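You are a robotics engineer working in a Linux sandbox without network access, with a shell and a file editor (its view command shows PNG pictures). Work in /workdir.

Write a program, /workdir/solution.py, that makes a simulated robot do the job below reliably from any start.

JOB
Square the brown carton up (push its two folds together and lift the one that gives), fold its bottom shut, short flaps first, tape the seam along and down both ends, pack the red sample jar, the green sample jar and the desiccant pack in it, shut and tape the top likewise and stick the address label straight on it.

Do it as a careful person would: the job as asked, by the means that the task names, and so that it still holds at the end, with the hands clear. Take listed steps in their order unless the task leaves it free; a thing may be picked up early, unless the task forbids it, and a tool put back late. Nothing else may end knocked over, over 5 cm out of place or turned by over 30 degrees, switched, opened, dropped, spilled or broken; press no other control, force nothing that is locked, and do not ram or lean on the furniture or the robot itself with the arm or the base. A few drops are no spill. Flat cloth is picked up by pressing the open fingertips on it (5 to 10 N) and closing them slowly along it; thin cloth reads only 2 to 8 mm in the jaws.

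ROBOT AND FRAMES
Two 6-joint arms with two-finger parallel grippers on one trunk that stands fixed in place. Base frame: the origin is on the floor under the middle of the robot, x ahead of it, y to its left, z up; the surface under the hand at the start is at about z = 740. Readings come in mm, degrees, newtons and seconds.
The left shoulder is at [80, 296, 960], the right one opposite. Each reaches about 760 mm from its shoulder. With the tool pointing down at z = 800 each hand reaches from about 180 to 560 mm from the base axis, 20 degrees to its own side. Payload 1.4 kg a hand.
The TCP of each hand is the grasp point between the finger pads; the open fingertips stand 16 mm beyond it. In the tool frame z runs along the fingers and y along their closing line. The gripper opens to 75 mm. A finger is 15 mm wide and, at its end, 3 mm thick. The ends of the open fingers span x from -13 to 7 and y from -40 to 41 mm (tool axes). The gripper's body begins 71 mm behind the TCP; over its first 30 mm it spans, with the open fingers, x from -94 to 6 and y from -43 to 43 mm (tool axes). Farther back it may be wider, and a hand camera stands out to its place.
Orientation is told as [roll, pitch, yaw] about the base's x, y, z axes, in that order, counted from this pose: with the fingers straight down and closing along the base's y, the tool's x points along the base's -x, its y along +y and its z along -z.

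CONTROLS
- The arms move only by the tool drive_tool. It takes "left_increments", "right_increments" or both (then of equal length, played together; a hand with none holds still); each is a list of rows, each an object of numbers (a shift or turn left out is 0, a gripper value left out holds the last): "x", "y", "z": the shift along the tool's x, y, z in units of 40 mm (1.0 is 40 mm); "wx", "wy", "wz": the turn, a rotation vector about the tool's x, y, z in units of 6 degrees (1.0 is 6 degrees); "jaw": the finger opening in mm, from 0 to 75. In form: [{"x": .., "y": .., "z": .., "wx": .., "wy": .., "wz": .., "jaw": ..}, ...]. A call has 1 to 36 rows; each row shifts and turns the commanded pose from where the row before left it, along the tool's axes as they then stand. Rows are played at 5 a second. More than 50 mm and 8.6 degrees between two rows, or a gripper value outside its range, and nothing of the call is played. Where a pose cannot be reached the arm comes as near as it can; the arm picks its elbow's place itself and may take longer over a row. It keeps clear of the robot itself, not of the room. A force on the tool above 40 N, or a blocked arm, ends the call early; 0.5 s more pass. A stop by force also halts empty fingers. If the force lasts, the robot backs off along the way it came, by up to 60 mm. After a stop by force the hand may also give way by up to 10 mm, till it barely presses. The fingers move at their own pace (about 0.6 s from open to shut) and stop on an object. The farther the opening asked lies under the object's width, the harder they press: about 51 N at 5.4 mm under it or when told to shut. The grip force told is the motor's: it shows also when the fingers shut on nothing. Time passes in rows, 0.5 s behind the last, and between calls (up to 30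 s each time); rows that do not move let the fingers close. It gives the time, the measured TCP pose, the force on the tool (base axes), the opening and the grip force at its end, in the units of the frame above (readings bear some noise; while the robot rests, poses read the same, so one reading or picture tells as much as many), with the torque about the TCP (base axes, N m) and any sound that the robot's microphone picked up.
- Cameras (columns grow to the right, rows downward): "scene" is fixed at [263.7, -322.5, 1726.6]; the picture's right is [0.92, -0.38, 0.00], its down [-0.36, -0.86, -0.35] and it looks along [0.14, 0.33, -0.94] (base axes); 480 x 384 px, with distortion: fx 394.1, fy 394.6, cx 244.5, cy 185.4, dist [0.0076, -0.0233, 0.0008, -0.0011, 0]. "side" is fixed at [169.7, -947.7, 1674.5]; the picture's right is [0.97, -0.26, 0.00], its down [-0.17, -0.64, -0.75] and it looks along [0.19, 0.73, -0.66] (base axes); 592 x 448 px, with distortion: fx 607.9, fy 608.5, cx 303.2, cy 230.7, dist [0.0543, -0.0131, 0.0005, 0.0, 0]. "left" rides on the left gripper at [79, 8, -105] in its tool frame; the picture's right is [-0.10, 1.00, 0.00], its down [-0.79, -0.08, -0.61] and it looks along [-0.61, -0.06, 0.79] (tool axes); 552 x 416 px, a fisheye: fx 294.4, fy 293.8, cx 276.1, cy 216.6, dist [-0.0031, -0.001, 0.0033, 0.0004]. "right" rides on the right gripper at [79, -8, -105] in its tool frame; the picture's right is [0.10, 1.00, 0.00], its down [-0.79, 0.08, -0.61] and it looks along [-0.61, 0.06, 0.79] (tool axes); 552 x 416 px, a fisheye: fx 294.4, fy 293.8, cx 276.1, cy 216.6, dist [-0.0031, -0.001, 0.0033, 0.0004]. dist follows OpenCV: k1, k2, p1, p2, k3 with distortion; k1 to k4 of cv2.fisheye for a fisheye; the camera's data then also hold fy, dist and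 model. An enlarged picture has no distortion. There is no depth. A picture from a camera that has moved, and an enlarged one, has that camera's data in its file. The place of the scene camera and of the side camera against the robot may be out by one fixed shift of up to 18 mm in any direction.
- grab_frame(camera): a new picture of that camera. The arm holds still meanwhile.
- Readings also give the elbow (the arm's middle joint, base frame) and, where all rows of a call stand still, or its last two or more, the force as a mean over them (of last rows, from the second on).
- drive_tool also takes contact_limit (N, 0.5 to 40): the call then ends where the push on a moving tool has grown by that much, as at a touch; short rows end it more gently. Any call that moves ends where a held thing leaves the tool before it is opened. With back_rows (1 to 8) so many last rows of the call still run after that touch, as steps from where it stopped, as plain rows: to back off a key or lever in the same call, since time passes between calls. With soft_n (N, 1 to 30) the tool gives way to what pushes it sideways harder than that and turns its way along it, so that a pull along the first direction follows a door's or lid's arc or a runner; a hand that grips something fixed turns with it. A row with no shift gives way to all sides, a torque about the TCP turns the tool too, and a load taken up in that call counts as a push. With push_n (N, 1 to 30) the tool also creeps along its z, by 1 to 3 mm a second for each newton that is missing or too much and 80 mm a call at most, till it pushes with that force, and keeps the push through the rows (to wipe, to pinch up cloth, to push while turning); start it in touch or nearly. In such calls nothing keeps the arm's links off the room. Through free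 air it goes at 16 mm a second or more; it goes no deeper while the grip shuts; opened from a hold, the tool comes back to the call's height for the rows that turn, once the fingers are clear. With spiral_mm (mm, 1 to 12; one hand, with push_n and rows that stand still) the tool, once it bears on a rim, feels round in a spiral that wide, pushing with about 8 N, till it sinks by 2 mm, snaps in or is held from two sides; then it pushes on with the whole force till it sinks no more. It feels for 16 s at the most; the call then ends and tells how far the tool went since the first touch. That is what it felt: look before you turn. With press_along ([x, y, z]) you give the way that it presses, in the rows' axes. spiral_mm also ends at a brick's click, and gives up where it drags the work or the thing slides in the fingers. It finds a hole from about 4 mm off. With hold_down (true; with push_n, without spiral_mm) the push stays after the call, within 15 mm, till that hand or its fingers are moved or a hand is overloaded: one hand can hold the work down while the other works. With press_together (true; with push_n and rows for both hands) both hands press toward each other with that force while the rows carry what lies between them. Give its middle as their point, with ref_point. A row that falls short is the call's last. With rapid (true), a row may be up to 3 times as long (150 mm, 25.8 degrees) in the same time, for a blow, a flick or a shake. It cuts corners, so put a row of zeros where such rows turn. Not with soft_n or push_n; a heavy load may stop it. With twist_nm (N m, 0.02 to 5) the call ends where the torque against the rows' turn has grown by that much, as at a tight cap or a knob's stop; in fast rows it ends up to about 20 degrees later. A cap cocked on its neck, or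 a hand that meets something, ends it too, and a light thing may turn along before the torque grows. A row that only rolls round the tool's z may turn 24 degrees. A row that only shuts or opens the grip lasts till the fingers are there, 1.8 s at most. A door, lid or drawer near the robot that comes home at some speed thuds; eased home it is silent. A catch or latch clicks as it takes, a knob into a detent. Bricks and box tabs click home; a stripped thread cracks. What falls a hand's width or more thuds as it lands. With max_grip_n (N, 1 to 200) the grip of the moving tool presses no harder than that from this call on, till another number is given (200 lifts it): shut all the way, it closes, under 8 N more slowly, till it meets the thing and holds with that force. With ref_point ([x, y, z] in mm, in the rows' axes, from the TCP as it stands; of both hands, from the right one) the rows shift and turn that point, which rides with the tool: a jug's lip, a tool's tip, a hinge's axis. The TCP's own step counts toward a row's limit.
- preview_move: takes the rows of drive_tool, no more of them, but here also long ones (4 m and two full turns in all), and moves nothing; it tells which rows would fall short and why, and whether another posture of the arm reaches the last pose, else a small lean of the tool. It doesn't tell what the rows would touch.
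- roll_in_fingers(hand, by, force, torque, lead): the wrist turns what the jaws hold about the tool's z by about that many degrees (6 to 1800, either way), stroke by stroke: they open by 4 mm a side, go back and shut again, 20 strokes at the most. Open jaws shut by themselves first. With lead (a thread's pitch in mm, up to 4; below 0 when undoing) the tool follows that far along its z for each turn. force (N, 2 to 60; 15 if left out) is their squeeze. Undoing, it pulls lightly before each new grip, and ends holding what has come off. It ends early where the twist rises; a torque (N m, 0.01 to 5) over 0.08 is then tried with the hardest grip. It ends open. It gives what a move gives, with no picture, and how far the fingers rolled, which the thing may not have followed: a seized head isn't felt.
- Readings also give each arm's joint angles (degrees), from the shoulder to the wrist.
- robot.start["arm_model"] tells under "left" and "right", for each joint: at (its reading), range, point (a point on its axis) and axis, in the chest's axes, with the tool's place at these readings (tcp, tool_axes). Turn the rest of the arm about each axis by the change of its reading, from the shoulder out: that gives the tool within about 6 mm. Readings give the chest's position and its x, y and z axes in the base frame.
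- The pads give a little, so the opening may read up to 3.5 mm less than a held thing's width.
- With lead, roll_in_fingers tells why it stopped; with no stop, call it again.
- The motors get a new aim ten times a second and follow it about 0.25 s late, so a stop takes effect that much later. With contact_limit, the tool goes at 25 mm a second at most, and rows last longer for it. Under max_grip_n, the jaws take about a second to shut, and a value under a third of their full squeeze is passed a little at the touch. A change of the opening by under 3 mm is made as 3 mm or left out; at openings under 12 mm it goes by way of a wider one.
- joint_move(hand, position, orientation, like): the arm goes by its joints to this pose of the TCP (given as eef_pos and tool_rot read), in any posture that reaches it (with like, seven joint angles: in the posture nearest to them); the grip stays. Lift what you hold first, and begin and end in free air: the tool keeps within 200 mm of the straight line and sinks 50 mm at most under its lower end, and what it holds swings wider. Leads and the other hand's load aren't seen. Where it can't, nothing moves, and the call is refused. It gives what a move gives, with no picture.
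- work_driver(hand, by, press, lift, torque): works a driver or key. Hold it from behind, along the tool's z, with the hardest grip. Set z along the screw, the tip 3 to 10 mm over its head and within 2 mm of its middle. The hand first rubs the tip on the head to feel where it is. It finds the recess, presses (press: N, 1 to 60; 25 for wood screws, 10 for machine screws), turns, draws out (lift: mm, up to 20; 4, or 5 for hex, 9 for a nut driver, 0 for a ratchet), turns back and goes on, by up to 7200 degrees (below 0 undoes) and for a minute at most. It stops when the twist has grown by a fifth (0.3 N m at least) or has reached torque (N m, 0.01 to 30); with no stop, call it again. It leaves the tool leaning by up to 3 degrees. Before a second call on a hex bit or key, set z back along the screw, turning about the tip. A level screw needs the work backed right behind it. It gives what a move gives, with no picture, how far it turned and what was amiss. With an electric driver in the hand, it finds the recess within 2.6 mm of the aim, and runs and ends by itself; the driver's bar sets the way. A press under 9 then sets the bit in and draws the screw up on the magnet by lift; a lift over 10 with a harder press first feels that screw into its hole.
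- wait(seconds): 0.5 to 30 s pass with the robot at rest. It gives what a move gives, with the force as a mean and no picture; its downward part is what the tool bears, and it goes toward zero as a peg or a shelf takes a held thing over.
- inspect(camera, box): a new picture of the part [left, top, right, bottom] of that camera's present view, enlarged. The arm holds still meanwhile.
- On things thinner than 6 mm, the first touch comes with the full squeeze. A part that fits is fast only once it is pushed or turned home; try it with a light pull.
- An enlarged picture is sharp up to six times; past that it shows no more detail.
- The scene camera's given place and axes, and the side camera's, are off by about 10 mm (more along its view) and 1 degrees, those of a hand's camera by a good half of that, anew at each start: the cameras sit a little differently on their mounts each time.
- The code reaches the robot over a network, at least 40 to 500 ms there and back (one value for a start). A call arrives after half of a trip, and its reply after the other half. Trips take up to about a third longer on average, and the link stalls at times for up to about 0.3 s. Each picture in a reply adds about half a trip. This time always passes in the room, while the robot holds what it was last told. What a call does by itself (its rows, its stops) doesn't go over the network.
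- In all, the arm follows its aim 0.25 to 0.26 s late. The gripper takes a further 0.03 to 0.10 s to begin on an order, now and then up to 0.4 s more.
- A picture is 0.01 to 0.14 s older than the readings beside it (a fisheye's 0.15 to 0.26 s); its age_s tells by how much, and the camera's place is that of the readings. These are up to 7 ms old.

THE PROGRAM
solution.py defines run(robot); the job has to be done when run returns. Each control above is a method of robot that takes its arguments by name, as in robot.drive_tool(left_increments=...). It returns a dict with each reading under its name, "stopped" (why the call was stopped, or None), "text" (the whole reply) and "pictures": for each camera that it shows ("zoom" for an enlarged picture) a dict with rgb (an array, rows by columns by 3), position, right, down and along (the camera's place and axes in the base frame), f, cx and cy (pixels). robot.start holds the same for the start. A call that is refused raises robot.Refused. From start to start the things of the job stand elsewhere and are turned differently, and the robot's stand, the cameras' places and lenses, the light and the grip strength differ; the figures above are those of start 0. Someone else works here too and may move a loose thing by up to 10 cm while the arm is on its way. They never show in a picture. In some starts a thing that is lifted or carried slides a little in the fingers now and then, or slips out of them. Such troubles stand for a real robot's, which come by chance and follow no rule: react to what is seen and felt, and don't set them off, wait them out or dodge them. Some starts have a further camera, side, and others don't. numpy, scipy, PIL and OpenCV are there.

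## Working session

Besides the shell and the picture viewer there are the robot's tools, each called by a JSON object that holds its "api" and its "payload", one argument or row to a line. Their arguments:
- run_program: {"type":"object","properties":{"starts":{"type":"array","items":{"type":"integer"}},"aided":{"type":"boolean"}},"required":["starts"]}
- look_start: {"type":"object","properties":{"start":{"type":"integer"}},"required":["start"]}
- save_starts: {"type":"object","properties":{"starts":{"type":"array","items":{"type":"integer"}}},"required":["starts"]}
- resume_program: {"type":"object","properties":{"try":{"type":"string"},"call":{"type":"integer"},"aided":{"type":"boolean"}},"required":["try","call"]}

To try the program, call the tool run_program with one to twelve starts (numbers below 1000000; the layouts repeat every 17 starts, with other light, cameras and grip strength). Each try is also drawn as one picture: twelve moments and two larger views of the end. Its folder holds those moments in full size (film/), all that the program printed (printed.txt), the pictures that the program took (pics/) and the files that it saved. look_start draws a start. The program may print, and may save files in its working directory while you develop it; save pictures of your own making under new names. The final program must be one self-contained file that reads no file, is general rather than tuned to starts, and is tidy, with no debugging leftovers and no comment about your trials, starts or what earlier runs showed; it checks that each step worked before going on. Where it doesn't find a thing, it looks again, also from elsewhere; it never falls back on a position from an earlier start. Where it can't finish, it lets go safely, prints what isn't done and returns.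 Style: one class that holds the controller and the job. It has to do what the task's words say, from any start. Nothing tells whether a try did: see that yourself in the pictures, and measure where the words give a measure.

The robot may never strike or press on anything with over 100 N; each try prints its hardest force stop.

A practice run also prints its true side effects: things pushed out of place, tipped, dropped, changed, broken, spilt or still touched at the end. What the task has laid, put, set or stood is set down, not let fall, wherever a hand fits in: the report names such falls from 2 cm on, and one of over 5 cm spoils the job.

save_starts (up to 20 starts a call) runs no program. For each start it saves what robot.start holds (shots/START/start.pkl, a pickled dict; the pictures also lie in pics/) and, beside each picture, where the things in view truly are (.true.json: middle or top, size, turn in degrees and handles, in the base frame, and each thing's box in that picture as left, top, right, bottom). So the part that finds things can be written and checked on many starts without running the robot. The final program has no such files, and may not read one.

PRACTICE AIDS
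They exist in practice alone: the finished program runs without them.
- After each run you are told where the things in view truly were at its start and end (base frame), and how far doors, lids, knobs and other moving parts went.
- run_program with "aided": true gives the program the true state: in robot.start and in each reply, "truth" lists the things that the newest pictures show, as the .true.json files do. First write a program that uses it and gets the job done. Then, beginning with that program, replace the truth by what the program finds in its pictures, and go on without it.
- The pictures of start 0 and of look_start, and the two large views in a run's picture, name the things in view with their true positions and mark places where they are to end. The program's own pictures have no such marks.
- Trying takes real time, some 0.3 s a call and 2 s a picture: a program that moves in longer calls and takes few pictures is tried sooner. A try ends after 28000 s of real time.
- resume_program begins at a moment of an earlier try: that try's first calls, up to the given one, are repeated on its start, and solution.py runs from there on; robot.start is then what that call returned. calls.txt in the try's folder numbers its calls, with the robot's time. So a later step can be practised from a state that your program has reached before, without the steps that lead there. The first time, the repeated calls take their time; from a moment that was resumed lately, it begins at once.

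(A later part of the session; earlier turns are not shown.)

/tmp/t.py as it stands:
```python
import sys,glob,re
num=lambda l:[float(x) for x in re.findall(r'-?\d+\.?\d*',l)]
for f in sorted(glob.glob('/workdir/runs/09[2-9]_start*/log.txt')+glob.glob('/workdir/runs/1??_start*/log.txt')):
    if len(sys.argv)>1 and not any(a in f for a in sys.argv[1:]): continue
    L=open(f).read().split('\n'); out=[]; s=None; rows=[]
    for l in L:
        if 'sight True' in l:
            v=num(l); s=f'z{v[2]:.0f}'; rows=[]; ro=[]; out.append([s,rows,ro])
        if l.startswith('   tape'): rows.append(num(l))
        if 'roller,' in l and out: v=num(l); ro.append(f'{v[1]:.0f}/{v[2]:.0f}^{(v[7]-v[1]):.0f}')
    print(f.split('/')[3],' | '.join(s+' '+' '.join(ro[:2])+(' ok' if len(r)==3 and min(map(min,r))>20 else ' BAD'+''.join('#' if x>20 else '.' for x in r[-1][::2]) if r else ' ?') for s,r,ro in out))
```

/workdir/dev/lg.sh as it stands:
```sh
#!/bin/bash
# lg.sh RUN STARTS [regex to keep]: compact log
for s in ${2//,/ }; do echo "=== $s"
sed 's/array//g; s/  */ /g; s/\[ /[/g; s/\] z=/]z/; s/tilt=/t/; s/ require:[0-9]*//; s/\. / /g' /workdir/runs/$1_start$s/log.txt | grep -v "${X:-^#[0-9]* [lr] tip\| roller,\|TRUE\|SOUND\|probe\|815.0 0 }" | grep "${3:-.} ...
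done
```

{"api": "run_program", "payload": {
  "starts": [53,60,63,65,66,67,68,69,70,71,72,73],
  "aided": true
}}

```text
start 53: the program ran to its end; ended at 955 s after 452 calls; force stops 0; side effects: desiccant pack was let fall 4 cm into its place; picture: runs/101_start53/film.png
truly, at the start (base frame, mm): brown carton middle [500.0, -211.0, 742.0], turned -73.0 degrees; red sample jar middle [569.0, 140.0, 760.0], turned 179.0 degrees; brown carton inside top [458.0, -224.0, 823.0], turned -73.0 degrees; green sample jar middle [451.0, 72.0, 760.0], turned 68.0 degrees; desiccant pack middle [564.0, 8.0, 752.0], turned 129.0 degrees; address label middle [703.0, 62.0, 815.0], turned -123.0 degrees; brown carton left bottom flap middle [407.0, -203.0, 748.0], turned to 0.0 degrees (shut 90.0, open 0.0); brown carton front bottom flap middle [413.0, -238.0, 742.0], turned to 0.0 degrees (shut 90.0, open 0.0); brown carton left wall middle [490.0, -178.0, 748.0], turned to 2.0 degrees (shut 90.0, open 0.0); brown carton left top flap middle [574.0, -153.0, 748.0], turned to 0.0 degrees (shut 90.0, open 0.0); brown carton back bottom flap middle [459.0, -391.0, 751.0], turned to 0.0 degrees (shut 90.0, open 0.0); brown carton front top flap middle [588.0, -185.0, 742.0], turned to 0.0 degrees (shut 90.0, open 0.0); brown carton back wall middle [547.0, -365.0, 751.0], turned to 178.0 degrees (shut 90.0, open 0.0)
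truly, at the end (base frame, mm): brown carton middle [401.0, -157.0, 792.0], turned 91.0 degrees; red sample jar middle [489.0, -233.0, 767.0], turned 31.0 degrees; brown carton inside top [483.0, -156.0, 748.0], turned 91.0 degrees; green sample jar middle [485.0, -169.0, 765.0], turned 24.0 degrees; desiccant pack middle [424.0, 162.0, 785.0], turned -93.0 degrees; address label middle [703.0, 62.0, 815.0], turned -123.0 degrees; brown carton right wall middle [480.0, -36.0, 792.0], turned to 87.6 degrees (shut 90.0, open 0.0); brown carton right top flap middle [480.0, -36.0, 880.0], turned to 0.7 degrees (shut 90.0, open 0.0); brown carton right bottom flap middle [483.0, -76.0, 746.0], turned to 89.8 degrees (shut 90.0, open 0.0); brown carton front top flap middle [402.0, -157.0, 884.0], turned to 1.4 degrees (shut 90.0, open 0.0); brown carton front bottom flap middle [442.0, -157.0, 742.0], turned to 90.1 degrees (shut 90.0, open 0.0); label feeder middle [725.0, 48.0, 777.0], turned -123.0 degrees; brown carton back bottom flap middle [524.0, -148.0, 742.0], turned to 90.1 degrees (shut 90.0, open 0.0); brown carton back wall middle [564.0, -148.0, 792.0], turned to 92.4 degrees (shut 90.0, open 0.0); brown carton back top flap middle [564.0, -148.0, 884.0], turned to 0.3 degrees (shut 90.0, open 0.0); brown carton left bottom flap middle [483.0, -229.0, 746.0], turned to 89.8 degrees (shut 90.0, open 0.0)
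truly, parts that move: brown carton left bottom flap turns from 90 (shut) to 0 (open) degrees: 0 at the start, 0 to 139.3 on the way, 89.8 at the end; brown carton front bottom flap turns from 90 (shut) to 0 (open) degrees: 0 at the start, -1.9 to 90.3 on the way, 90.1 at the end; brown carton left wall turns from 90 (shut) to 0 (open) degrees: 2 at the start, 2 to 101.2 on the way, 87.6 at the end; brown carton left top flap turns from 90 (shut) to 0 (open) degrees: 0 at the start, 0 to 0 on the way, -0 at the end; brown carton back bottom flap turns from 90 (shut) to 0 (open) degrees: 0 at the start, -2.2 to 90.3 on the way, 90.1 at the end; brown carton front top flap turns from 90 (shut) to 0 (open) degrees: 0 at the start, -2.1 to 3.8 on the way, 1.4 at the end; brown carton back wall turns from 90 (shut) to 0 (open) degrees: 178 at the start, 78.8 to 178 on the way, 92.4 at the end; brown carton back top flap turns from 90 (shut) to 0 (open) degrees: 0 at the start, 0 to 4.3 on the way, 0.3 at the end

start 60: the program ran to its end; ended at 1307 s after 577 calls; force stops 0; side effects: none; picture: runs/101_start60/film.png
truly, at the start (base frame, mm): brown carton middle [503.0, -199.0, 742.0], turned -95.0 degrees; red sample jar middle [371.0, 117.0, 760.0], turned 11.0 degrees; brown carton inside top [458.0, -195.0, 823.0], turned -95.0 degrees; green sample jar middle [448.0, 181.0, 760.0], turned 72.0 degrees; desiccant pack middle [428.0, -8.0, 752.0], turned 50.0 degrees; address label middle [582.0, 83.0, 815.0], turned -74.0 degrees; brown carton left bottom flap middle [419.0, -156.0, 748.0], turned to 0.0 degrees (shut 90.0, open 0.0); brown carton front bottom flap middle [412.0, -191.0, 742.0], turned to 0.0 degrees (shut 90.0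, open 0.0); brown carton left wall middle [506.0, -164.0, 748.0], turned to 2.0 degrees (shut 90.0, open 0.0); brown carton back bottom flap middle [398.0, -350.0, 751.0], turned to 0.0 degrees (shut 90.0, open 0.0); brown carton back wall middle [489.0, -358.0, 751.0], turned to 178.0 degrees (shut 90.0, open 0.0); brown carton left top flap middle [593.0, -171.0, 748.0], turned to 0.0 degrees (shut 90.0, open 0.0); brown carton front top flap middle [594.0, -207.0, 742.0], turned to 0.0 degrees (shut 90.0, open 0.0); label feeder middle [607.0, 90.0, 777.0], turned -74.0 degrees; brown carton back top flap middle [580.0, -366.0, 751.0], turned to 0.0 degrees (shut 90.0, open 0.0)
truly, at the end (base frame, mm): brown carton middle [403.0, -301.0, 792.0], turned 145.0 degrees; red sample jar middle [509.0, -268.0, 767.0], turned -24.0 degrees; brown carton inside top [450.0, -235.0, 748.0], turned 145.0 degrees; green sample jar middle [463.0, -236.0, 763.0], turned 18.0 degrees; desiccant pack middle [402.0, -196.0, 759.0], turned 140.0 degrees; address label middle [428.0, -267.0, 845.0], turned -125.0 degrees; brown carton right top flap middle [388.0, -190.0, 839.0], turned to 89.9 degrees (shut 90.0, open 0.0); brown carton front top flap middle [427.0, -268.0, 843.0], turned to 90.2 degrees (shut 90.0, open 0.0); label feeder middle [606.0, 90.0, 777.0], turned -74.0 degrees; brown carton back top flap middle [473.0, -200.0, 843.0], turned to 90.0 degrees (shut 90.0, open 0.0); brown carton right wall middle [354.0, -167.0, 792.0], turned to 89.7 degrees (shut 90.0, open 0.0)
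truly, parts that move: brown carton left bottom flap turns from 90 (shut) to 0 (open) degrees: 0 at the start, 0 to 138.9 on the way, 89.7 at the end; brown carton front bottom flap turns from 90 (shut) to 0 (open) degrees: 0 at the start, -2.8 to 90.3 on the way, 90 at the end; brown carton left wall turns from 90 (shut) to 0 (open) degrees: 2 at the start, 2 to 91.8 on the way, 89.7 at the end; brown carton back bottom flap turns from 90 (shut) to 0 (open) degrees: 0 at the start, -2.1 to 90.3 on the way, 90 at the end; brown carton back wall turns from 90 (shut) to 0 (open) degrees: 178 at the start, 88.2 to 178 on the way, 90.3 at the end; brown carton left top flap turns from 90 (shut) to 0 (open) degrees: 0 at the start, 0 to 128.9 on the way, 89.9 at the end; brown carton front top flap turns from 90 (shut) to 0 (open) degrees: 0 at the start, -1.8 to 90.3 on the way, 90.2 at the end; brown carton back top flap turns from 90 (shut) to 0 (open) degrees: 0 at the start, -0.6 to 90.3 on the way, 90 at the end

start 63: the program ran to its end; ended at 1361 s after 617 calls; force stops 0; side effects: none; picture: runs/101_start63/film.png
truly, at the start (base frame, mm): brown carton middle [463.0, -155.0, 742.0], turned -7.0 degrees; red sample jar middle [401.0, 271.0, 760.0], turned -14.0 degrees; brown carton inside top [458.0, -200.0, 823.0], turned -7.0 degrees; green sample jar middle [405.0, 54.0, 760.0], turned 136.0 degrees; desiccant pack middle [381.0, 156.0, 752.0], turned -98.0 degrees; address label middle [569.0, 68.0, 815.0], turned -109.0 degrees; brown carton left wall middle [428.0, -151.0, 748.0], turned to 2.0 degrees (shut 90.0, open 0.0); brown carton left bottom flap middle [418.0, -238.0, 748.0], turned to 0.0 degrees (shut 90.0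, open 0.0); brown carton left top flap middle [439.0, -64.0, 748.0], turned to 0.0 degrees (shut 90.0, open 0.0); brown carton front bottom flap middle [453.0, -246.0, 742.0], turned to 0.0 degrees (shut 90.0, open 0.0); brown carton front top flap middle [474.0, -65.0, 742.0], turned to 0.0 degrees (shut 90.0, open 0.0); label feeder middle [593.0, 59.0, 777.0], turned -109.0 degrees; brown carton back wall middle [622.0, -174.0, 751.0], turned to 178.0 degrees (shut 90.0, open 0.0); brown carton back bottom flap middle [611.0, -265.0, 751.0], turned to 0.0 degrees (shut 90.0, open 0.0); brown carton back top flap middle [633.0, -83.0, 751.0], turned to 0.0 degrees (shut 90.0, open 0.0)
truly, at the end (base frame, mm): brown carton middle [404.0, -205.0, 792.0], turned 144.0 degrees; red sample jar middle [509.0, -174.0, 767.0], turned 44.0 degrees; brown carton inside top [452.0, -139.0, 748.0], turned 144.0 degrees; green sample jar middle [459.0, -136.0, 763.0], turned 117.0 degrees; desiccant pack middle [396.0, -100.0, 759.0], turned 144.0 degrees; address label middle [430.0, -164.0, 845.0], turned -126.0 degrees; brown carton front top flap middle [428.0, -172.0, 843.0], turned to 90.1 degrees (shut 90.0, open 0.0); brown carton right top flap middle [388.0, -91.0, 839.0], turned to 89.8 degrees (shut 90.0, open 0.0); label feeder middle [593.0, 60.0, 777.0], turned -109.0 degrees; brown carton back top flap middle [471.0, -102.0, 843.0], turned to 90.1 degrees (shut 90.0, open 0.0)
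truly, parts that move: brown carton left wall turns from 90 (shut) to 0 (open) degrees: 2 at the start, 2 to 100.2 on the way, 87.6 at the end; brown carton left bottom flap turns from 90 (shut) to 0 (open) degrees: 0 at the start, 0 to 139.8 on the way, 89.7 at the end; brown carton left top flap turns from 90 (shut) to 0 (open) degrees: 0 at the start, 0 to 128.9 on the way, 89.8 at the end; brown carton front bottom flap turns from 90 (shut) to 0 (open) degrees: 0 at the start, -2.5 to 90.3 on the way, 90 at the end; brown carton front top flap turns from 90 (shut) to 0 (open) degrees: 0 at the start, -0.7 to 90.3 on the way, 90.1 at the end; brown carton back wall turns from 90 (shut) to 0 (open) degrees: 178 at the start, 79.8 to 178 on the way, 92.4 at the end; brown carton back bottom flap turns from 90 (shut) to 0 (open) degrees: 0 at the start, -2.2 to 90.3 on the way, 90 at the end; brown carton back top flap turns from 90 (shut) to 0 (open) degrees: 0 at the start, 0 to 90.3 on the way, 90.1 at the end

start 65: the program ran to its end; ended at 1348 s after 574 calls; force stops 1, the hardest at 40 N; side effects: parcel label is still touched; picture: runs/101_start65/film.png
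truly, at the start (base frame, mm): red sample jar middle [450.0, 153.0, 760.0], turned -171.0 degrees; brown carton inside top [450.0, -33.0, 823.0], turned -93.0 degrees; green sample jar middle [495.0, 326.0, 760.0], turned -4.0 degrees; desiccant pack middle [417.0, 257.0, 752.0], turned -98.0 degrees; address label middle [673.0, 240.0, 815.0], turned -97.0 degrees; brown carton front bottom flap middle [404.0, -30.0, 742.0], turned to 0.0 degrees (shut 90.0, open 0.0); brown carton left bottom flap middle [410.0, 4.0, 748.0], turned to 0.0 degrees (shut 90.0, open 0.0); brown carton back bottom flap middle [395.0, -190.0, 751.0], turned to 0.0 degrees (shut 90.0, open 0.0); brown carton left wall middle [497.0, 0.0, 748.0], turned to 2.0 degrees (shut 90.0, open 0.0); brown carton back wall middle [487.0, -195.0, 751.0], turned to 178.0 degrees (shut 90.0, open 0.0); brown carton right wall middle [485.0, -230.0, 745.0], turned to 2.0 degrees (shut 90.0, open 0.0); brown carton left top flap middle [584.0, -5.0, 748.0], turned to 0.0 degrees (shut 90.0, open 0.0); brown carton front top flap middle [586.0, -40.0, 742.0], turned to 0.0 degrees (shut 90.0, open 0.0); brown carton back top flap middle [578.0, -200.0, 751.0], turned to 0.0 degrees (shut 90.0, open 0.0); label feeder middle [698.0, 237.0, 777.0], turned -97.0 degrees
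truly, at the end (base frame, mm): brown carton middle [407.0, -208.0, 792.0], turned 146.0 degrees; red sample jar middle [513.0, -175.0, 767.0], turned 140.0 degrees; brown carton inside top [454.0, -141.0, 748.0], turned 146.0 degrees; green sample jar middle [466.0, -144.0, 763.0], turned -48.0 degrees; desiccant pack middle [405.0, -107.0, 759.0], turned -38.0 degrees; address label middle [627.0, 132.0, 1029.0], turned 103.0 degrees; label feeder middle [698.0, 237.0, 777.0], turned -97.0 degrees; brown carton back wall middle [500.0, -73.0, 792.0], turned to 90.2 degrees (shut 90.0, open 0.0); brown carton back top flap middle [477.0, -107.0, 843.0], turned to 90.3 degrees (shut 90.0, open 0.0); brown carton right top flap middle [391.0, -98.0, 839.0], turned to 90.0 degrees (shut 90.0, open 0.0); brown carton left top flap middle [516.0, -184.0, 839.0], turned to 90.0 degrees (shut 90.0, open 0.0); brown carton back bottom flap middle [477.0, -107.0, 742.0], turned to 90.0 degrees (shut 90.0, open 0.0); brown carton right wall middle [357.0, -75.0, 792.0], turned to 89.8 degrees (shut 90.0, open 0.0); brown carton front top flap middle [430.0, -175.0, 843.0], turned to 90.2 degrees (shut 90.0, open 0.0); brown carton left wall middle [550.0, -207.0, 792.0], turned to 89.8 degrees (shut 90.0, open 0.0); brown carton left bottom flap middle [516.0, -184.0, 745.0], turned to 89.7 degrees (shut 90.0, open 0.0)
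truly, parts that move: brown carton front bottom flap turns from 90 (shut) to 0 (open) degrees: 0 at the start, -2.3 to 90.3 on the way, 90 at the end; brown carton left bottom flap turns from 90 (shut) to 0 (open) degrees: 0 at the start, 0 to 139.1 on the way, 89.7 at the end; brown carton back bottom flap turns from 90 (shut) to 0 (open) degrees: 0 at the start, -2.1 to 90.3 on the way, 90 at the end; brown carton left wall turns from 90 (shut) to 0 (open) degrees: 2 at the start, 2 to 100.9 on the way, 89.8 at the end; brown carton back wall turns from 90 (shut) to 0 (open) degrees: 178 at the start, 79.1 to 178 on the way, 90.2 at the end; brown carton right wall turns from 90 (shut) to 0 (open) degrees: 2 at the start, 2 to 100.9 on the way, 89.8 at the end; brown carton left top flap turns from 90 (shut) to 0 (open) degrees: 0 at the start, 0 to 128.9 on the way, 90 at the end; brown carton front top flap turns from 90 (shut) to 0 (open) degrees: 0 at the start, -0.9 to 90.3 on the way, 90.2 at the end

start 66: the program ran to its end; ended at 1226 s after 552 calls; force stops 0; side effects: none; picture: runs/101_start66/film.png
truly, at the start (base frame, mm): brown carton middle [415.0, -103.0, 742.0], turned -56.0 degrees; red sample jar middle [335.0, 162.0, 760.0], turned -137.0 degrees; brown carton inside top [378.0, -128.0, 823.0], turned -56.0 degrees; green sample jar middle [440.0, 202.0, 760.0], turned -28.0 degrees; desiccant pack middle [476.0, 100.0, 752.0], turned 27.0 degrees; address label middle [538.0, 218.0, 815.0], turned -91.0 degrees; brown carton left bottom flap middle [323.0, -122.0, 748.0], turned to 0.0 degrees (shut 90.0, open 0.0); brown carton front bottom flap middle [339.0, -154.0, 742.0], turned to 0.0 degrees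 (shut 90.0, open 0.0); brown carton left wall middle [395.0, -74.0, 748.0], turned to 2.0 degrees (shut 90.0, open 0.0); brown carton back bottom flap middle [427.0, -287.0, 751.0], turned to 0.0 degrees (shut 90.0, open 0.0); brown carton left top flap middle [468.0, -25.0, 748.0], turned to 0.0 degrees (shut 90.0, open 0.0); brown carton front top flap middle [491.0, -53.0, 742.0], turned to 0.0 degrees (shut 90.0, open 0.0); brown carton back wall middle [503.0, -236.0, 751.0], turned to 178.0 degrees (shut 90.0, open 0.0); label feeder middle [564.0, 218.0, 777.0], turned -91.0 degrees; brown carton right bottom flap middle [450.0, -314.0, 745.0], turned to -0.0 degrees (shut 90.0, open 0.0); brown carton right wall middle [523.0, -266.0, 745.0], turned to 2.0 degrees (shut 90.0, open 0.0)
truly, at the end (base frame, mm): brown carton middle [400.0, -204.0, 792.0], turned 145.0 degrees; brown carton inside top [448.0, -137.0, 748.0], turned 145.0 degrees; green sample jar middle [459.0, -140.0, 763.0], turned -157.0 degrees; desiccant pack middle [401.0, -98.0, 759.0], turned -39.0 degrees; address label middle [431.0, -162.0, 845.0], turned -125.0 degrees; label feeder middle [563.0, 218.0, 777.0], turned -91.0 degrees; brown carton front top flap middle [424.0, -171.0, 843.0], turned to 90.1 degrees (shut 90.0, open 0.0); brown carton right top flap middle [385.0, -93.0, 839.0], turned to 89.9 degrees (shut 90.0, open 0.0); brown carton back top flap middle [471.0, -103.0, 843.0], turned to 90.1 degrees (shut 90.0, open 0.0)
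truly, parts that move: brown carton left bottom flap turns from 90 (shut) to 0 (open) degrees: 0 at the start, 0 to 138.3 on the way, 89.7 at the end; brown carton front bottom flap turns from 90 (shut) to 0 (open) degrees: 0 at the start, -2.3 to 90.3 on the way, 90 at the end; brown carton left wall turns from 90 (shut) to 0 (open) degrees: 2 at the start, 2 to 97.4 on the way, 89.7 at the end; brown carton back bottom flap turns from 90 (shut) to 0 (open) degrees: 0 at the start, -2.1 to 90.3 on the way, 90 at the end; brown carton left top flap turns from 90 (shut) to 0 (open) degrees: 0 at the start, 0 to 128.8 on the way, 89.8 at the end; brown carton front top flap turns from 90 (shut) to 0 (open) degrees: 0 at the start, -1 to 90.3 on the way, 90.1 at the end; brown carton back wall turns from 90 (shut) to 0 (open) degrees: 178 at the start, 82.6 to 178 on the way, 90.3 at the end; brown carton right bottom flap turns from 90 (shut) to 0 (open) degrees: -0 at the start, -0 to 137.6 on the way, 89.7 at the end

start 67: the program ran to its end; ended at 1190 s after 544 calls; force stops 0; side effects: none; picture: runs/101_start67/film.png
truly, at the start (base frame, mm): brown carton middle [512.0, -170.0, 742.0], turned -90.0 degrees; red sample jar middle [367.0, 44.0, 760.0], turned -23.0 degrees; brown carton inside top [467.0, -170.0, 823.0], turned -90.0 degrees; green sample jar middle [420.0, 181.0, 760.0], turned -123.0 degrees; desiccant pack middle [524.0, 170.0, 752.0], turned 40.0 degrees; address label middle [627.0, 90.0, 815.0], turned -90.0 degrees; brown carton front bottom flap middle [421.0, -170.0, 742.0], turned to 0.0 degrees (shut 90.0, open 0.0); brown carton left bottom flap middle [425.0, -135.0, 748.0], turned to 0.0 degrees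 (shut 90.0, open 0.0); brown carton back bottom flap middle [421.0, -330.0, 751.0], turned to 0.0 degrees (shut 90.0, open 0.0); brown carton left wall middle [512.0, -135.0, 748.0], turned to 2.0 degrees (shut 90.0, open 0.0); brown carton right bottom flap middle [424.0, -365.0, 745.0], turned to -0.0 degrees (shut 90.0, open 0.0); brown carton back wall middle [512.0, -330.0, 751.0], turned to 178.0 degrees (shut 90.0, open 0.0); brown carton right wall middle [512.0, -365.0, 745.0], turned to 2.0 degrees (shut 90.0, open 0.0); brown carton left top flap middle [599.0, -135.0, 748.0], turned to 0.0 degrees (shut 90.0, open 0.0); brown carton front top flap middle [603.0, -170.0, 742.0], turned to 0.0 degrees (shut 90.0, open 0.0); brown carton back top flap middle [603.0, -330.0, 751.0], turned to 0.0 degrees (shut 90.0, open 0.0)
truly, at the end (base frame, mm): brown carton middle [410.0, -198.0, 792.0], turned 147.0 degrees; red sample jar middle [512.0, -161.0, 767.0], turned -151.0 degrees; brown carton inside top [454.0, -129.0, 748.0], turned 147.0 degrees; green sample jar middle [469.0, -133.0, 765.0], turned 76.0 degrees; desiccant pack middle [406.0, -97.0, 759.0], turned -37.0 degrees; address label middle [436.0, -158.0, 845.0], turned -124.0 degrees; brown carton front top flap middle [432.0, -164.0, 843.0], turned to 90.2 degrees (shut 90.0, open 0.0); brown carton right top flap middle [390.0, -88.0, 839.0], turned to 89.9 degrees (shut 90.0, open 0.0); brown carton back top flap middle [476.0, -94.0, 843.0], turned to 90.1 degrees (shut 90.0, open 0.0)
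truly, parts that move: brown carton front bottom flap turns from 90 (shut) to 0 (open) degrees: 0 at the start, -1.8 to 90.3 on the way, 90 at the end; brown carton left bottom flap turns from 90 (shut) to 0 (open) degrees: 0 at the start, 0 to 137.7 on the way, 89.7 at the end; brown carton back bottom flap turns from 90 (shut) to 0 (open) degrees: 0 at the start, -2 to 90.3 on the way, 90 at the end; brown carton left wall turns from 90 (shut) to 0 (open) degrees: 2 at the start, 2 to 101.2 on the way, 89.7 at the end; brown carton right bottom flap turns from 90 (shut) to 0 (open) degrees: -0 at the start, -0 to 136.1 on the way, 89.7 at the end; brown carton back wall turns from 90 (shut) to 0 (open) degrees: 178 at the start, 78.8 to 178 on the way, 90.3 at the end; brown carton right wall turns from 90 (shut) to 0 (open) degrees: 2 at the start, 2 to 101.2 on the way, 89.7 at the end; brown carton left top flap turns from 90 (shut) to 0 (open) degrees: 0 at the start, 0 to 128.8 on the way, 89.9 at the end

start 68: the program ran to its end; ended at 1213 s after 547 calls; force stops 0; side effects: none; picture: runs/101_start68/film.png
truly, at the start (base frame, mm): brown carton middle [412.0, -70.0, 742.0], turned -90.0 degrees; red sample jar middle [300.0, 237.0, 760.0], turned 121.0 degrees; brown carton inside top [367.0, -70.0, 823.0], turned -90.0 degrees; green sample jar middle [424.0, 189.0, 760.0], turned -6.0 degrees; desiccant pack middle [430.0, 304.0, 752.0], turned -174.0 degrees; address label middle [527.0, 190.0, 815.0], turned -90.0 degrees; brown carton left bottom flap middle [325.0, -35.0, 748.0], turned to 0.0 degrees (shut 90.0, open 0.0); brown carton front bottom flap middle [321.0, -70.0, 742.0], turned to 0.0 degrees (shut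 90.0, open 0.0); brown carton left wall middle [412.0, -35.0, 748.0], turned to 2.0 degrees (shut 90.0, open 0.0); brown carton back bottom flap middle [321.0, -230.0, 751.0], turned to 0.0 degrees (shut 90.0, open 0.0); brown carton back wall middle [412.0, -230.0, 751.0], turned to 178.0 degrees (shut 90.0, open 0.0); brown carton left top flap middle [499.0, -35.0, 748.0], turned to 0.0 degrees (shut 90.0, open 0.0); brown carton front top flap middle [503.0, -70.0, 742.0], turned to 0.0 degrees (shut 90.0, open 0.0); label feeder middle [553.0, 190.0, 777.0], turned -90.0 degrees; brown carton back top flap middle [503.0, -230.0, 751.0], turned to 0.0 degrees (shut 90.0, open 0.0)
truly, at the end (base frame, mm): brown carton middle [413.0, -199.0, 792.0], turned 146.0 degrees; red sample jar middle [515.0, -161.0, 767.0], turned 25.0 degrees; brown carton inside top [459.0, -132.0, 748.0], turned 146.0 degrees; desiccant pack middle [408.0, -94.0, 759.0], turned 141.0 degrees; address label middle [440.0, -167.0, 845.0], turned -126.0 degrees; label feeder middle [553.0, 190.0, 777.0], turned -90.0 degrees; brown carton front top flap middle [436.0, -166.0, 843.0], turned to 90.2 degrees (shut 90.0, open 0.0); brown carton right top flap middle [396.0, -88.0, 839.0], turned to 89.9 degrees (shut 90.0, open 0.0); brown carton back top flap middle [482.0, -97.0, 843.0], turned to 90.0 degrees (shut 90.0, open 0.0); brown carton left top flap middle [521.0, -175.0, 839.0], turned to 89.9 degrees (shut 90.0, open 0.0); brown carton right wall middle [362.0, -65.0, 792.0], turned to 89.7 degrees (shut 90.0, open 0.0)
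truly, parts that move: brown carton left bottom flap turns from 90 (shut) to 0 (open) degrees: 0 at the start, 0 to 139.4 on the way, 89.7 at the end; brown carton front bottom flap turns from 90 (shut) to 0 (open) degrees: 0 at the start, -2.4 to 90.3 on the way, 90 at the end; brown carton left wall turns from 90 (shut) to 0 (open) degrees: 2 at the start, 2 to 93.4 on the way, 89.7 at the end; brown carton back bottom flap turns from 90 (shut) to 0 (open) degrees: 0 at the start, -2.1 to 90.3 on the way, 90 at the end; brown carton back wall turns from 90 (shut) to 0 (open) degrees: 178 at the start, 86.6 to 178 on the way, 90.3 at the end; brown carton left top flap turns from 90 (shut) to 0 (open) degrees: 0 at the start, 0 to 128.8 on the way, 89.9 at the end; brown carton front top flap turns from 90 (shut) to 0 (open) degrees: 0 at the start, -0.6 to 90.3 on the way, 90.2 at the end; brown carton back top flap turns from 90 (shut) to 0 (open) degrees: 0 at the start, 0 to 90.3 on the way, 90 at the end

start 69: the program ran to its end; ended at 1348 s after 567 calls; force stops 0; side effects: none; picture: runs/101_start69/film.png
truly, at the start (base frame, mm): brown carton middle [518.0, -119.0, 742.0], turned -89.0 degrees; red sample jar middle [323.0, -84.0, 760.0], turned 158.0 degrees; brown carton inside top [473.0, -120.0, 823.0], turned -89.0 degrees; green sample jar middle [394.0, 214.0, 760.0], turned -178.0 degrees; desiccant pack middle [395.0, 102.0, 752.0], turned -1.0 degrees; address label middle [571.0, 132.0, 815.0], turned -79.0 degrees; brown carton left bottom flap middle [430.0, -85.0, 748.0], turned to 0.0 degrees (shut 90.0, open 0.0); brown carton front bottom flap middle [426.0, -120.0, 742.0], turned to 0.0 degrees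 (shut 90.0, open 0.0); brown carton back bottom flap middle [428.0, -280.0, 751.0], turned to 0.0 degrees (shut 90.0, open 0.0); brown carton left wall middle [517.0, -84.0, 748.0], turned to 2.0 degrees (shut 90.0, open 0.0); brown carton right bottom flap middle [432.0, -315.0, 745.0], turned to -0.0 degrees (shut 90.0, open 0.0); brown carton back wall middle [519.0, -279.0, 751.0], turned to 178.0 degrees (shut 90.0, open 0.0); brown carton left top flap middle [605.0, -83.0, 748.0], turned to 0.0 degrees (shut 90.0, open 0.0); brown carton right wall middle [520.0, -314.0, 745.0], turned to 2.0 degrees (shut 90.0, open 0.0); label feeder middle [597.0, 137.0, 777.0], turned -79.0 degrees; brown carton front top flap middle [609.0, -118.0, 742.0], turned to 0.0 degrees (shut 90.0, open 0.0)
truly, at the end (base frame, mm): brown carton middle [397.0, -234.0, 792.0], turned 141.0 degrees; red sample jar middle [504.0, -206.0, 767.0], turned 74.0 degrees; brown carton inside top [448.0, -171.0, 748.0], turned 141.0 degrees; green sample jar middle [459.0, -172.0, 768.0], turned 63.0 degrees; desiccant pack middle [402.0, -128.0, 759.0], turned 138.0 degrees; address label middle [430.0, -196.0, 845.0], turned -128.0 degrees; label feeder middle [597.0, 137.0, 777.0], turned -79.0 degrees; brown carton front top flap middle [422.0, -202.0, 843.0], turned to 90.1 degrees (shut 90.0, open 0.0); brown carton right top flap middle [389.0, -122.0, 839.0], turned to 89.8 degrees (shut 90.0, open 0.0)
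truly, parts that move: brown carton left bottom flap turns from 90 (shut) to 0 (open) degrees: 0 at the start, 0 to 139.2 on the way, 89.7 at the end; brown carton front bottom flap turns from 90 (shut) to 0 (open) degrees: 0 at the start, -1.9 to 90.3 on the way, 90 at the end; brown carton back bottom flap turns from 90 (shut) to 0 (open) degrees: 0 at the start, -2.1 to 90.3 on the way, 90 at the end; brown carton left wall turns from 90 (shut) to 0 (open) degrees: 2 at the start, 2 to 104.5 on the way, 89.7 at the end; brown carton right bottom flap turns from 90 (shut) to 0 (open) degrees: -0 at the start, -0 to 138.1 on the way, 89.7 at the end; brown carton back wall turns from 90 (shut) to 0 (open) degrees: 178 at the start, 75.5 to 178 on the way, 90.3 at the end; brown carton left top flap turns from 90 (shut) to 0 (open) degrees: 0 at the start, 0 to 128.9 on the way, 89.8 at the end; brown carton right wall turns from 90 (shut) to 0 (open) degrees: 2 at the start, 2 to 104.5 on the way, 89.7 at the end

start 70: the program ran to its end; ended at 1321 s after 628 calls; force stops 0; side effects: none; picture: runs/101_start70/film.png
truly, at the start (base frame, mm): brown carton middle [500.0, -211.0, 742.0], turned -73.0 degrees; red sample jar middle [569.0, 140.0, 760.0], turned 179.0 degrees; brown carton inside top [458.0, -224.0, 823.0], turned -73.0 degrees; green sample jar middle [451.0, 72.0, 760.0], turned 68.0 degrees; desiccant pack middle [564.0, 8.0, 752.0], turned 129.0 degrees; address label middle [703.0, 62.0, 815.0], turned -123.0 degrees; brown carton left bottom flap middle [407.0, -203.0, 748.0], turned to 0.0 degrees (shut 90.0, open 0.0); brown carton front bottom flap middle [413.0, -238.0, 742.0], turned to 0.0 degrees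 (shut 90.0, open 0.0); brown carton left wall middle [490.0, -178.0, 748.0], turned to 2.0 degrees (shut 90.0, open 0.0); brown carton back bottom flap middle [459.0, -391.0, 751.0], turned to 0.0 degrees (shut 90.0, open 0.0); brown carton left top flap middle [574.0, -153.0, 748.0], turned to 0.0 degrees (shut 90.0, open 0.0); brown carton back wall middle [547.0, -365.0, 751.0], turned to 178.0 degrees (shut 90.0, open 0.0); brown carton front top flap middle [588.0, -185.0, 742.0], turned to 0.0 degrees (shut 90.0, open 0.0); brown carton back top flap middle [634.0, -338.0, 751.0], turned to 0.0 degrees (shut 90.0, open 0.0); blue tape gun middle [585.0, -560.0, 769.0], turned 25.0 degrees
truly, at the end (base frame, mm): brown carton middle [429.0, -214.0, 792.0], turned 146.0 degrees; red sample jar middle [536.0, -180.0, 767.0], turned 146.0 degrees; brown carton inside top [475.0, -146.0, 748.0], turned 146.0 degrees; green sample jar middle [487.0, -149.0, 763.0], turned 45.0 degrees; desiccant pack middle [427.0, -110.0, 759.0], turned -38.0 degrees; address label middle [705.0, 62.0, 815.0], turned -123.0 degrees; brown carton right top flap middle [412.0, -103.0, 839.0], turned to 90.0 degrees (shut 90.0, open 0.0); brown carton back top flap middle [497.0, -111.0, 843.0], turned to 90.3 degrees (shut 90.0, open 0.0); brown carton front top flap middle [452.0, -180.0, 843.0], turned to 90.2 degrees (shut 90.0, open 0.0); brown carton left top flap middle [538.0, -188.0, 839.0], turned to 90.0 degrees (shut 90.0, open 0.0); brown carton right wall middle [378.0, -80.0, 792.0], turned to 89.8 degrees (shut 90.0, open 0.0); brown carton back wall middle [520.0, -78.0, 792.0], turned to 90.2 degrees (shut 90.0, open 0.0); brown carton back bottom flap middle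 [497.0, -111.0, 742.0], turned to 90.0 degrees (shut 90.0, open 0.0); brown carton front bottom flap middle [452.0, -180.0, 742.0], turned to 90.0 degrees (shut 90.0, open 0.0); brown carton left wall middle [571.0, -211.0, 792.0], turned to 89.8 degrees (shut 90.0, open 0.0); brown carton left bottom flap middle [538.0, -188.0, 745.0], turned to 89.7 degrees (shut 90.0, open 0.0)
truly, parts that move: brown carton left bottom flap turns from 90 (shut) to 0 (open) degrees: 0 at the start, 0 to 139.2 on the way, 89.7 at the end; brown carton front bottom flap turns from 90 (shut) to 0 (open) degrees: 0 at the start, -2.7 to 90.3 on the way, 90 at the end; brown carton left wall turns from 90 (shut) to 0 (open) degrees: 2 at the start, 2 to 102.7 on the way, 89.8 at the end; brown carton back bottom flap turns from 90 (shut) to 0 (open) degrees: 0 at the start, -2.1 to 90.3 on the way, 90 at the end; brown carton left top flap turns from 90 (shut) to 0 (open) degrees: 0 at the start, 0 to 128.9 on the way, 90 at the end; brown carton back wall turns from 90 (shut) to 0 (open) degrees: 178 at the start, 77.4 to 178 on the way, 90.2 at the end; brown carton front top flap turns from 90 (shut) to 0 (open) degrees: 0 at the start, -1.6 to 90.3 on the way, 90.2 at the end; brown carton back top flap turns from 90 (shut) to 0 (open) degrees: 0 at the start, 0 to 90.3 on the way, 90.3 at the end

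start 71: the program ran to its end; ended at 1257 s after 583 calls; force stops 1, the hardest at 40 N; side effects: none; picture: runs/101_start71/film.png
truly, at the start (base frame, mm): brown carton middle [468.0, -147.0, 742.0], turned -131.0 degrees; red sample jar middle [260.0, 90.0, 760.0], turned 144.0 degrees; brown carton inside top [435.0, -118.0, 823.0], turned -131.0 degrees; green sample jar middle [371.0, 293.0, 760.0], turned -78.0 degrees; desiccant pack middle [374.0, 79.0, 752.0], turned 29.0 degrees; address label middle [514.0, 126.0, 815.0], turned -112.0 degrees; brown carton back bottom flap middle [295.0, -209.0, 751.0], turned to 0.0 degrees (shut 90.0, open 0.0); brown carton front bottom flap middle [399.0, -88.0, 742.0], turned to 0.0 degrees (shut 90.0, open 0.0); brown carton right bottom flap middle [275.0, -238.0, 745.0], turned to -0.0 degrees (shut 90.0, open 0.0); brown carton left bottom flap middle [425.0, -63.0, 748.0], turned to 0.0 degrees (shut 90.0, open 0.0); brown carton back wall middle [364.0, -268.0, 751.0], turned to 178.0 degrees (shut 90.0, open 0.0); label feeder middle [538.0, 116.0, 777.0], turned -112.0 degrees; brown carton left wall middle [491.0, -120.0, 748.0], turned to 2.0 degrees (shut 90.0, open 0.0); brown carton back top flap middle [434.0, -328.0, 751.0], turned to 0.0 degrees (shut 90.0, open 0.0); brown carton front top flap middle [538.0, -206.0, 742.0], turned to 0.0 degrees (shut 90.0, open 0.0); brown carton right top flap middle [408.0, -352.0, 745.0], turned to -0.0 degrees (shut 90.0, open 0.0)
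truly, at the end (base frame, mm): brown carton middle [409.0, -211.0, 792.0], turned 146.0 degrees; red sample jar middle [521.0, -180.0, 767.0], turned 6.0 degrees; brown carton inside top [454.0, -143.0, 748.0], turned 146.0 degrees; green sample jar middle [474.0, -147.0, 765.0], turned -109.0 degrees; desiccant pack middle [404.0, -105.0, 759.0], turned 140.0 degrees; address label middle [436.0, -170.0, 845.0], turned -122.0 degrees; label feeder middle [538.0, 116.0, 777.0], turned -112.0 degrees; brown carton front top flap middle [432.0, -177.0, 843.0], turned to 90.1 degrees (shut 90.0, open 0.0); brown carton right top flap middle [391.0, -101.0, 839.0], turned to 89.8 degrees (shut 90.0, open 0.0); brown carton back top flap middle [477.0, -109.0, 843.0], turned to 90.1 degrees (shut 90.0, open 0.0)
truly, parts that move: brown carton back bottom flap turns from 90 (shut) to 0 (open) degrees: 0 at the start, -2.2 to 90.3 on the way, 90 at the end; brown carton front bottom flap turns from 90 (shut) to 0 (open) degrees: 0 at the start, -2.5 to 90.3 on the way, 90 at the end; brown carton right bottom flap turns from 90 (shut) to 0 (open) degrees: -0 at the start, -0 to 137 on the way, 89.7 at the end; brown carton left bottom flap turns from 90 (shut) to 0 (open) degrees: 0 at the start, 0 to 138.4 on the way, 89.7 at the end; brown carton back wall turns from 90 (shut) to 0 (open) degrees: 178 at the start, 80.5 to 178 on the way, 90.2 at the end; brown carton left wall turns from 90 (shut) to 0 (open) degrees: 2 at the start, 2 to 99.5 on the way, 89.8 at the end; brown carton back top flap turns from 90 (shut) to 0 (open) degrees: 0 at the start, -1.6 to 90.3 on the way, 90.1 at the end; brown carton front top flap turns from 90 (shut) to 0 (open) degrees: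 0 at the start, -1 to 90.3 on the way, 90.1 at the end

start 72: the program ran to its end; ended at 1479 s after 550 calls; force stops 0; side effects: none; picture: runs/101_start72/film.png
truly, at the start (base frame, mm): brown carton middle [522.0, -91.0, 742.0], turned -94.0 degrees; red sample jar middle [494.0, 137.0, 760.0], turned -35.0 degrees; brown carton inside top [477.0, -88.0, 823.0], turned -94.0 degrees; green sample jar middle [410.0, 79.0, 760.0], turned 158.0 degrees; desiccant pack middle [395.0, 160.0, 752.0], turned 4.0 degrees; address label middle [614.0, 110.0, 815.0], turned -76.0 degrees; brown carton front bottom flap middle [431.0, -85.0, 742.0], turned to 0.0 degrees (shut 90.0, open 0.0); brown carton back bottom flap middle [419.0, -244.0, 751.0], turned to 0.0 degrees (shut 90.0, open 0.0); brown carton left bottom flap middle [437.0, -50.0, 748.0], turned to 0.0 degrees (shut 90.0, open 0.0); brown carton right bottom flap middle [421.0, -279.0, 745.0], turned to -0.0 degrees (shut 90.0, open 0.0); brown carton left wall middle [524.0, -56.0, 748.0], turned to 2.0 degrees (shut 90.0, open 0.0); brown carton back wall middle [510.0, -251.0, 751.0], turned to 178.0 degrees (shut 90.0, open 0.0); brown carton right wall middle [508.0, -286.0, 745.0], turned to 2.0 degrees (shut 90.0, open 0.0); label feeder middle [639.0, 117.0, 777.0], turned -76.0 degrees; brown carton left top flap middle [612.0, -62.0, 748.0], turned to 0.0 degrees (shut 90.0, open 0.0); brown carton front top flap middle [613.0, -98.0, 742.0], turned to 0.0 degrees (shut 90.0, open 0.0)
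truly, at the end (base frame, mm): brown carton middle [415.0, -267.0, 792.0], turned 146.0 degrees; brown carton inside top [461.0, -199.0, 748.0], turned 146.0 degrees; green sample jar middle [473.0, -205.0, 765.0], turned 60.0 degrees; desiccant pack middle [411.0, -160.0, 759.0], turned 143.0 degrees; address label middle [443.0, -223.0, 845.0], turned -122.0 degrees; brown carton right top flap middle [397.0, -156.0, 839.0], turned to 89.8 degrees (shut 90.0, open 0.0); brown carton front top flap middle [438.0, -233.0, 843.0], turned to 90.1 degrees (shut 90.0, open 0.0); label feeder middle [639.0, 116.0, 777.0], turned -76.0 degrees; brown carton back top flap middle [482.0, -164.0, 843.0], turned to 90.1 degrees (shut 90.0, open 0.0); brown carton right wall middle [363.0, -133.0, 792.0], turned to 89.4 degrees (shut 90.0, open 0.0)
truly, parts that move: brown carton front bottom flap turns from 90 (shut) to 0 (open) degrees: 0 at the start, -1.9 to 90.3 on the way, 90 at the end; brown carton back bottom flap turns from 90 (shut) to 0 (open) degrees: 0 at the start, -2.2 to 90.3 on the way, 90 at the end; brown carton left bottom flap turns from 90 (shut) to 0 (open) degrees: 0 at the start, 0 to 139.4 on the way, 89.7 at the end; brown carton right bottom flap turns from 90 (shut) to 0 (open) degrees: -0 at the start, -0 to 138.1 on the way, 89.7 at the end; brown carton left wall turns from 90 (shut) to 0 (open) degrees: 2 at the start, 2 to 103.2 on the way, 89.4 at the end; brown carton back wall turns from 90 (shut) to 0 (open) degrees: 178 at the start, 76.8 to 178 on the way, 90.6 at the end; brown carton right wall turns from 90 (shut) to 0 (open) degrees: 2 at the start, 2 to 103.2 on the way, 89.4 at the end; brown carton left top flap turns from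 90 (shut) to 0 (open) degrees: 0 at the start, 0 to 128.9 on the way, 89.8 at the end

start 73: the program ran to its end; ended at 1156 s after 529 calls; force stops 0; side effects: none; picture: runs/101_start73/film.png
truly, at the start (base frame, mm): red sample jar middle [456.0, 249.0, 760.0], turned 157.0 degrees; brown carton inside top [417.0, -120.0, 823.0], turned -90.0 degrees; green sample jar middle [355.0, 51.0, 760.0], turned -69.0 degrees; desiccant pack middle [314.0, 248.0, 752.0], turned 79.0 degrees; address label middle [577.0, 140.0, 815.0], turned -90.0 degrees; brown carton left bottom flap middle [375.0, -85.0, 748.0], turned to 0.0 degrees (shut 90.0, open 0.0); brown carton front bottom flap middle [371.0, -120.0, 742.0], turned to 0.0 degrees (shut 90.0, open 0.0); brown carton left wall middle [462.0, -85.0, 748.0], turned to 2.0 degrees (shut 90.0, open 0.0); brown carton back bottom flap middle [371.0, -280.0, 751.0], turned to 0.0 degrees (shut 90.0, open 0.0); brown carton back wall middle [462.0, -280.0, 751.0], turned to 178.0 degrees (shut 90.0, open 0.0); brown carton left top flap middle [549.0, -85.0, 748.0], turned to 0.0 degrees (shut 90.0, open 0.0); brown carton front top flap middle [553.0, -120.0, 742.0], turned to 0.0 degrees (shut 90.0, open 0.0); label feeder middle [603.0, 140.0, 777.0], turned -90.0 degrees; brown carton back top flap middle [553.0, -280.0, 751.0], turned to 0.0 degrees (shut 90.0, open 0.0)
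truly, at the end (base frame, mm): brown carton middle [408.0, -205.0, 792.0], turned 145.0 degrees; red sample jar middle [513.0, -171.0, 767.0], turned 85.0 degrees; brown carton inside top [454.0, -138.0, 748.0], turned 145.0 degrees; green sample jar middle [471.0, -142.0, 765.0], turned -87.0 degrees; desiccant pack middle [407.0, -103.0, 759.0], turned 143.0 degrees; address label middle [435.0, -164.0, 845.0], turned -125.0 degrees; label feeder middle [602.0, 140.0, 777.0], turned -90.0 degrees; brown carton front top flap middle [431.0, -171.0, 843.0], turned to 90.1 degrees (shut 90.0, open 0.0); brown carton right top flap middle [392.0, -94.0, 839.0], turned to 89.8 degrees (shut 90.0, open 0.0); brown carton back top flap middle [477.0, -103.0, 843.0], turned to 90.1 degrees (shut 90.0, open 0.0)
truly, parts that move: brown carton left bottom flap turns from 90 (shut) to 0 (open) degrees: 0 at the start, 0 to 139.6 on the way, 89.7 at the end; brown carton front bottom flap turns from 90 (shut) to 0 (open) degrees: 0 at the start, -2.5 to 90.3 on the way, 90 at the end; brown carton left wall turns from 90 (shut) to 0 (open) degrees: 2 at the start, 2 to 103 on the way, 89.5 at the end; brown carton back bottom flap turns from 90 (shut) to 0 (open) degrees: 0 at the start, -2.3 to 90.3 on the way, 90 at the end; brown carton back wall turns from 90 (shut) to 0 (open) degrees: 178 at the start, 77 to 178 on the way, 90.5 at the end; brown carton left top flap turns from 90 (shut) to 0 (open) degrees: 0 at the start, 0 to 128.8 on the way, 89.8 at the end; brown carton front top flap turns from 90 (shut) to 0 (open) degrees: 0 at the start, -1.3 to 90.3 on the way, 90.1 at the end; brown carton back top flap turns from 90 (shut) to 0 (open) degrees: 0 at the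 start, 0 to 90.3 on the way, 90.1 at the end
```

```bash
cd /workdir; W=230 bash dev/lg.sh 101 53,60,63,65,66,67,68,69,70,71,72,73 'TROUBLE\|SHORT\|CRASH\|halted\|Not done\|packed,' | grep -v '^$' | sed 's/(the readings are.*ose is//; s/the commanded pose is now the measured one//' | cut -c1-190; python3 /tmp/t.py 101_ | cut -c1-150; for s in 53 60 63 65 66 67 68 69 70 71 72 73; do echo $s $(grep 'lock_tube:12.. [lr][bw]' runs/101_start$s/log.txt | awk '{printf "%s %s | ", $3,($4 ~ /=/ && $4 !~ /^z/ ? $4 : "")}'); done
```

```text
=== 53
#383 TROUBLE stopped in row 5 (right hand): the held thing left the tool;  pack:1741 carry:1651 set_down:1655 transit:515 play:365 drive:349
#398 TROUBLE the pack has been moved pack:1743 put_aside:1729 carry:1644 confirm:1620
#412 TROUBLE the pack has been moved pack:1743 put_aside:1729 carry:1644 confirm:1620
#425 TROUBLE the pack has been moved pack:1743 put_aside:1729 carry:1644 confirm:1620
#438 TROUBLE the pack has been moved pack:1743 put_aside:1729 carry:1644 confirm:1620
#451 TROUBLE the pack has been moved pack:1743 put_aside:1729 carry:1644 confirm:1620
halted
=== 60
#362 TROUBLE stopped in row 8 (left hand): the held thing left the tool;  pack:1743 put_aside:1729 carry:1651 set_down:1656 move:391 play:365 drive:349
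#491 TROUBLE stopped in row 11 (right hand): the held thing left the tool;  tape:1541 lay_gun:1427 move:391 play:365 drive:349
The carton is packed, taped and labelled.
=== 63
#78 TROUBLE the pack is not in the fingers open_flat:1222 make_room:1111 put_aside:1729 carry:1649
The carton is packed, taped and labelled.
=== 65
#495 TROUBLE the label is not in the fingers stick_label:1802
#515 TROUBLE the label is not in the fingers stick_label:1802
#529 TROUBLE stopped in row 2 (left hand): the force on the tool passed its limit at 40 N  n stick_label:1786 take_label:1772 grip:403 drive:349
#548 TROUBLE the label is not in the fingers stick_label:1802
#562 TROUBLE no posture fits stick_label:1786 take_label:1766 choose:545
#573 TROUBLE no posture fits stick_label:1786 take_label:1766 choose:545
halted
=== 66
The carton is packed, taped and labelled.
=== 67
#62 TROUBLE stopped in row 23 (left hand): the arm was blocked (hand on something outside);  open_flat:1223 drag:1156 move:391 play:365 drive:349
The carton is packed, taped and labelled.
=== 68
#354 TROUBLE the pack is not in the fingers pack:1741 carry:1649
The carton is packed, taped and labelled.
=== 69
The carton is packed, taped and labelled.
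=== 70
#51 TROUBLE the pack is not in the fingers open_flat:1222 make_room:1111 put_aside:1729 carry:1649
#354 TROUBLE stopped in row 6 (right hand): the held thing left the tool;  pack:1743 put_aside:1729 carry:1650 move:391 play:365 drive:349
#569 TROUBLE the label is not in the fingers stick_label:1802
#589 TROUBLE the label is not in the fingers stick_label:1802
#608 TROUBLE the label is not in the fingers stick_label:1802
#627 TROUBLE the label is not in the fingers stick_label:1802
halted
=== 71
#112 TROUBLE stopped in row 11 (left hand): the force on the tool passed its limit at 40 N  open_flat:1226 open_tube:1173 move:391 play:365 drive:349
#332 TROUBLE the red has been moved pack:1741 carry:1644 confirm:1620
The carton is packed, taped and labelled.
=== 72
#52 TROUBLE the green is not in the fingers open_flat:1222 make_room:1111 put_aside:1729 carry:1649
#335 TROUBLE the carton has been moved pack:1736 bring:1289 approach:558 glance:850
The carton is packed, taped and labelled.
=== 73
#295 TROUBLE the red has been moved pack:1743 put_aside:1729 carry:1644 confirm:1620
The carton is packed, taped and labelled.
101_start53 z2 0/7^3 -2/9^4 ok
101_start60 z4 3/9^2 -3/11^3 ok | z2 -2/8^4 -2/9^4 ok
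101_start63 z4 4/9^2 -4/10^4 ok | z3 3/6^3 -3/8^4 ok
101_start65 z2 2/9^0 -3/11^3 ok | z2 -2/6^4 -1/8^5 ok
101_start66 z6 1/11^3 -3/12^4 ok | z8 0/9^4 -2/11^4 ok
101_start67 z2 3/9^2 -3/10^4 ok | z6 -0/7^4 -3/9^5 ok
101_start68 z0 6/8^1 -3/10^2 ok | z1 -1/6^3 -2/7^4 ok
101_start69 z3 6/11^-1 -2/12^0 ok | z4 2/9^2 -1/11^2 ok
101_start70 z2 3/8^2 -4/9^4 ok | z4 -2/7^4 -3/8^6 ok
101_start71 z6 2/10^0 -3/12^2 ok | z3 6/8^-0 -6/10^2 ok
101_start72 z5 2/8^2 -2/10^3 ok | z4 0/6^2 -2/8^3 ok
101_start73 z0 1/7^2 -3/9^4 ok | z3 0/5^4 -1/6^4 ok
53 rw=90 | rw=90 | lbf=110 rw=90 | lbf=57 rw=90 | lbf=57 rw=86 |
60 rw=90 | rw=90 | lbf=109 rw=90 | lbf=56 rw=90 | lbf=56 rw=86 |
63 rw=91 | rw=91 | lbf=108 rw=91 | lbf=55 rw=91 | lbf=55 rw=86 |
65 rw=92 | rw=92 | lbf=111 rw=92 | lbf=58 rw=92 | lbf=58 rw=86 |
66 rw=92 | rw=92 | lbf=110 rw=92 | lbf=56 rw=92 | lbf=56 rw=87 |
67 rw=92 | rw=92 | lbf=114 rw=92 | lbf=59 rw=92 | lbf=59 rw=87 |
68 rw=91 | rw=91 | lbf=109 rw=91 | lbf=56 rw=91 | lbf=56 rw=86 |
69 rw=92 | rw=92 | lbf=109 rw=92 | lbf=102 rw=92 | lbf=58 rw=87 |
70 rw=91 | rw=91 | lbf=109 rw=91 | lbf=56 rw=91 | lbf=56 rw=85 |
71 rw=91 | rw=91 | lbf=108 rw=91 | lbf=55 rw=91 | lbf=55 rw=86 |
72 rw=90 | rw=90 | lbf=107 rw=90 | lbf=58 rw=90 | lbf=58 rw=86 |
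73 rw=92 | rw=92 | lbf=108 rw=92 | lbf=56 rw=92 | lbf=56 rw=86 |
```

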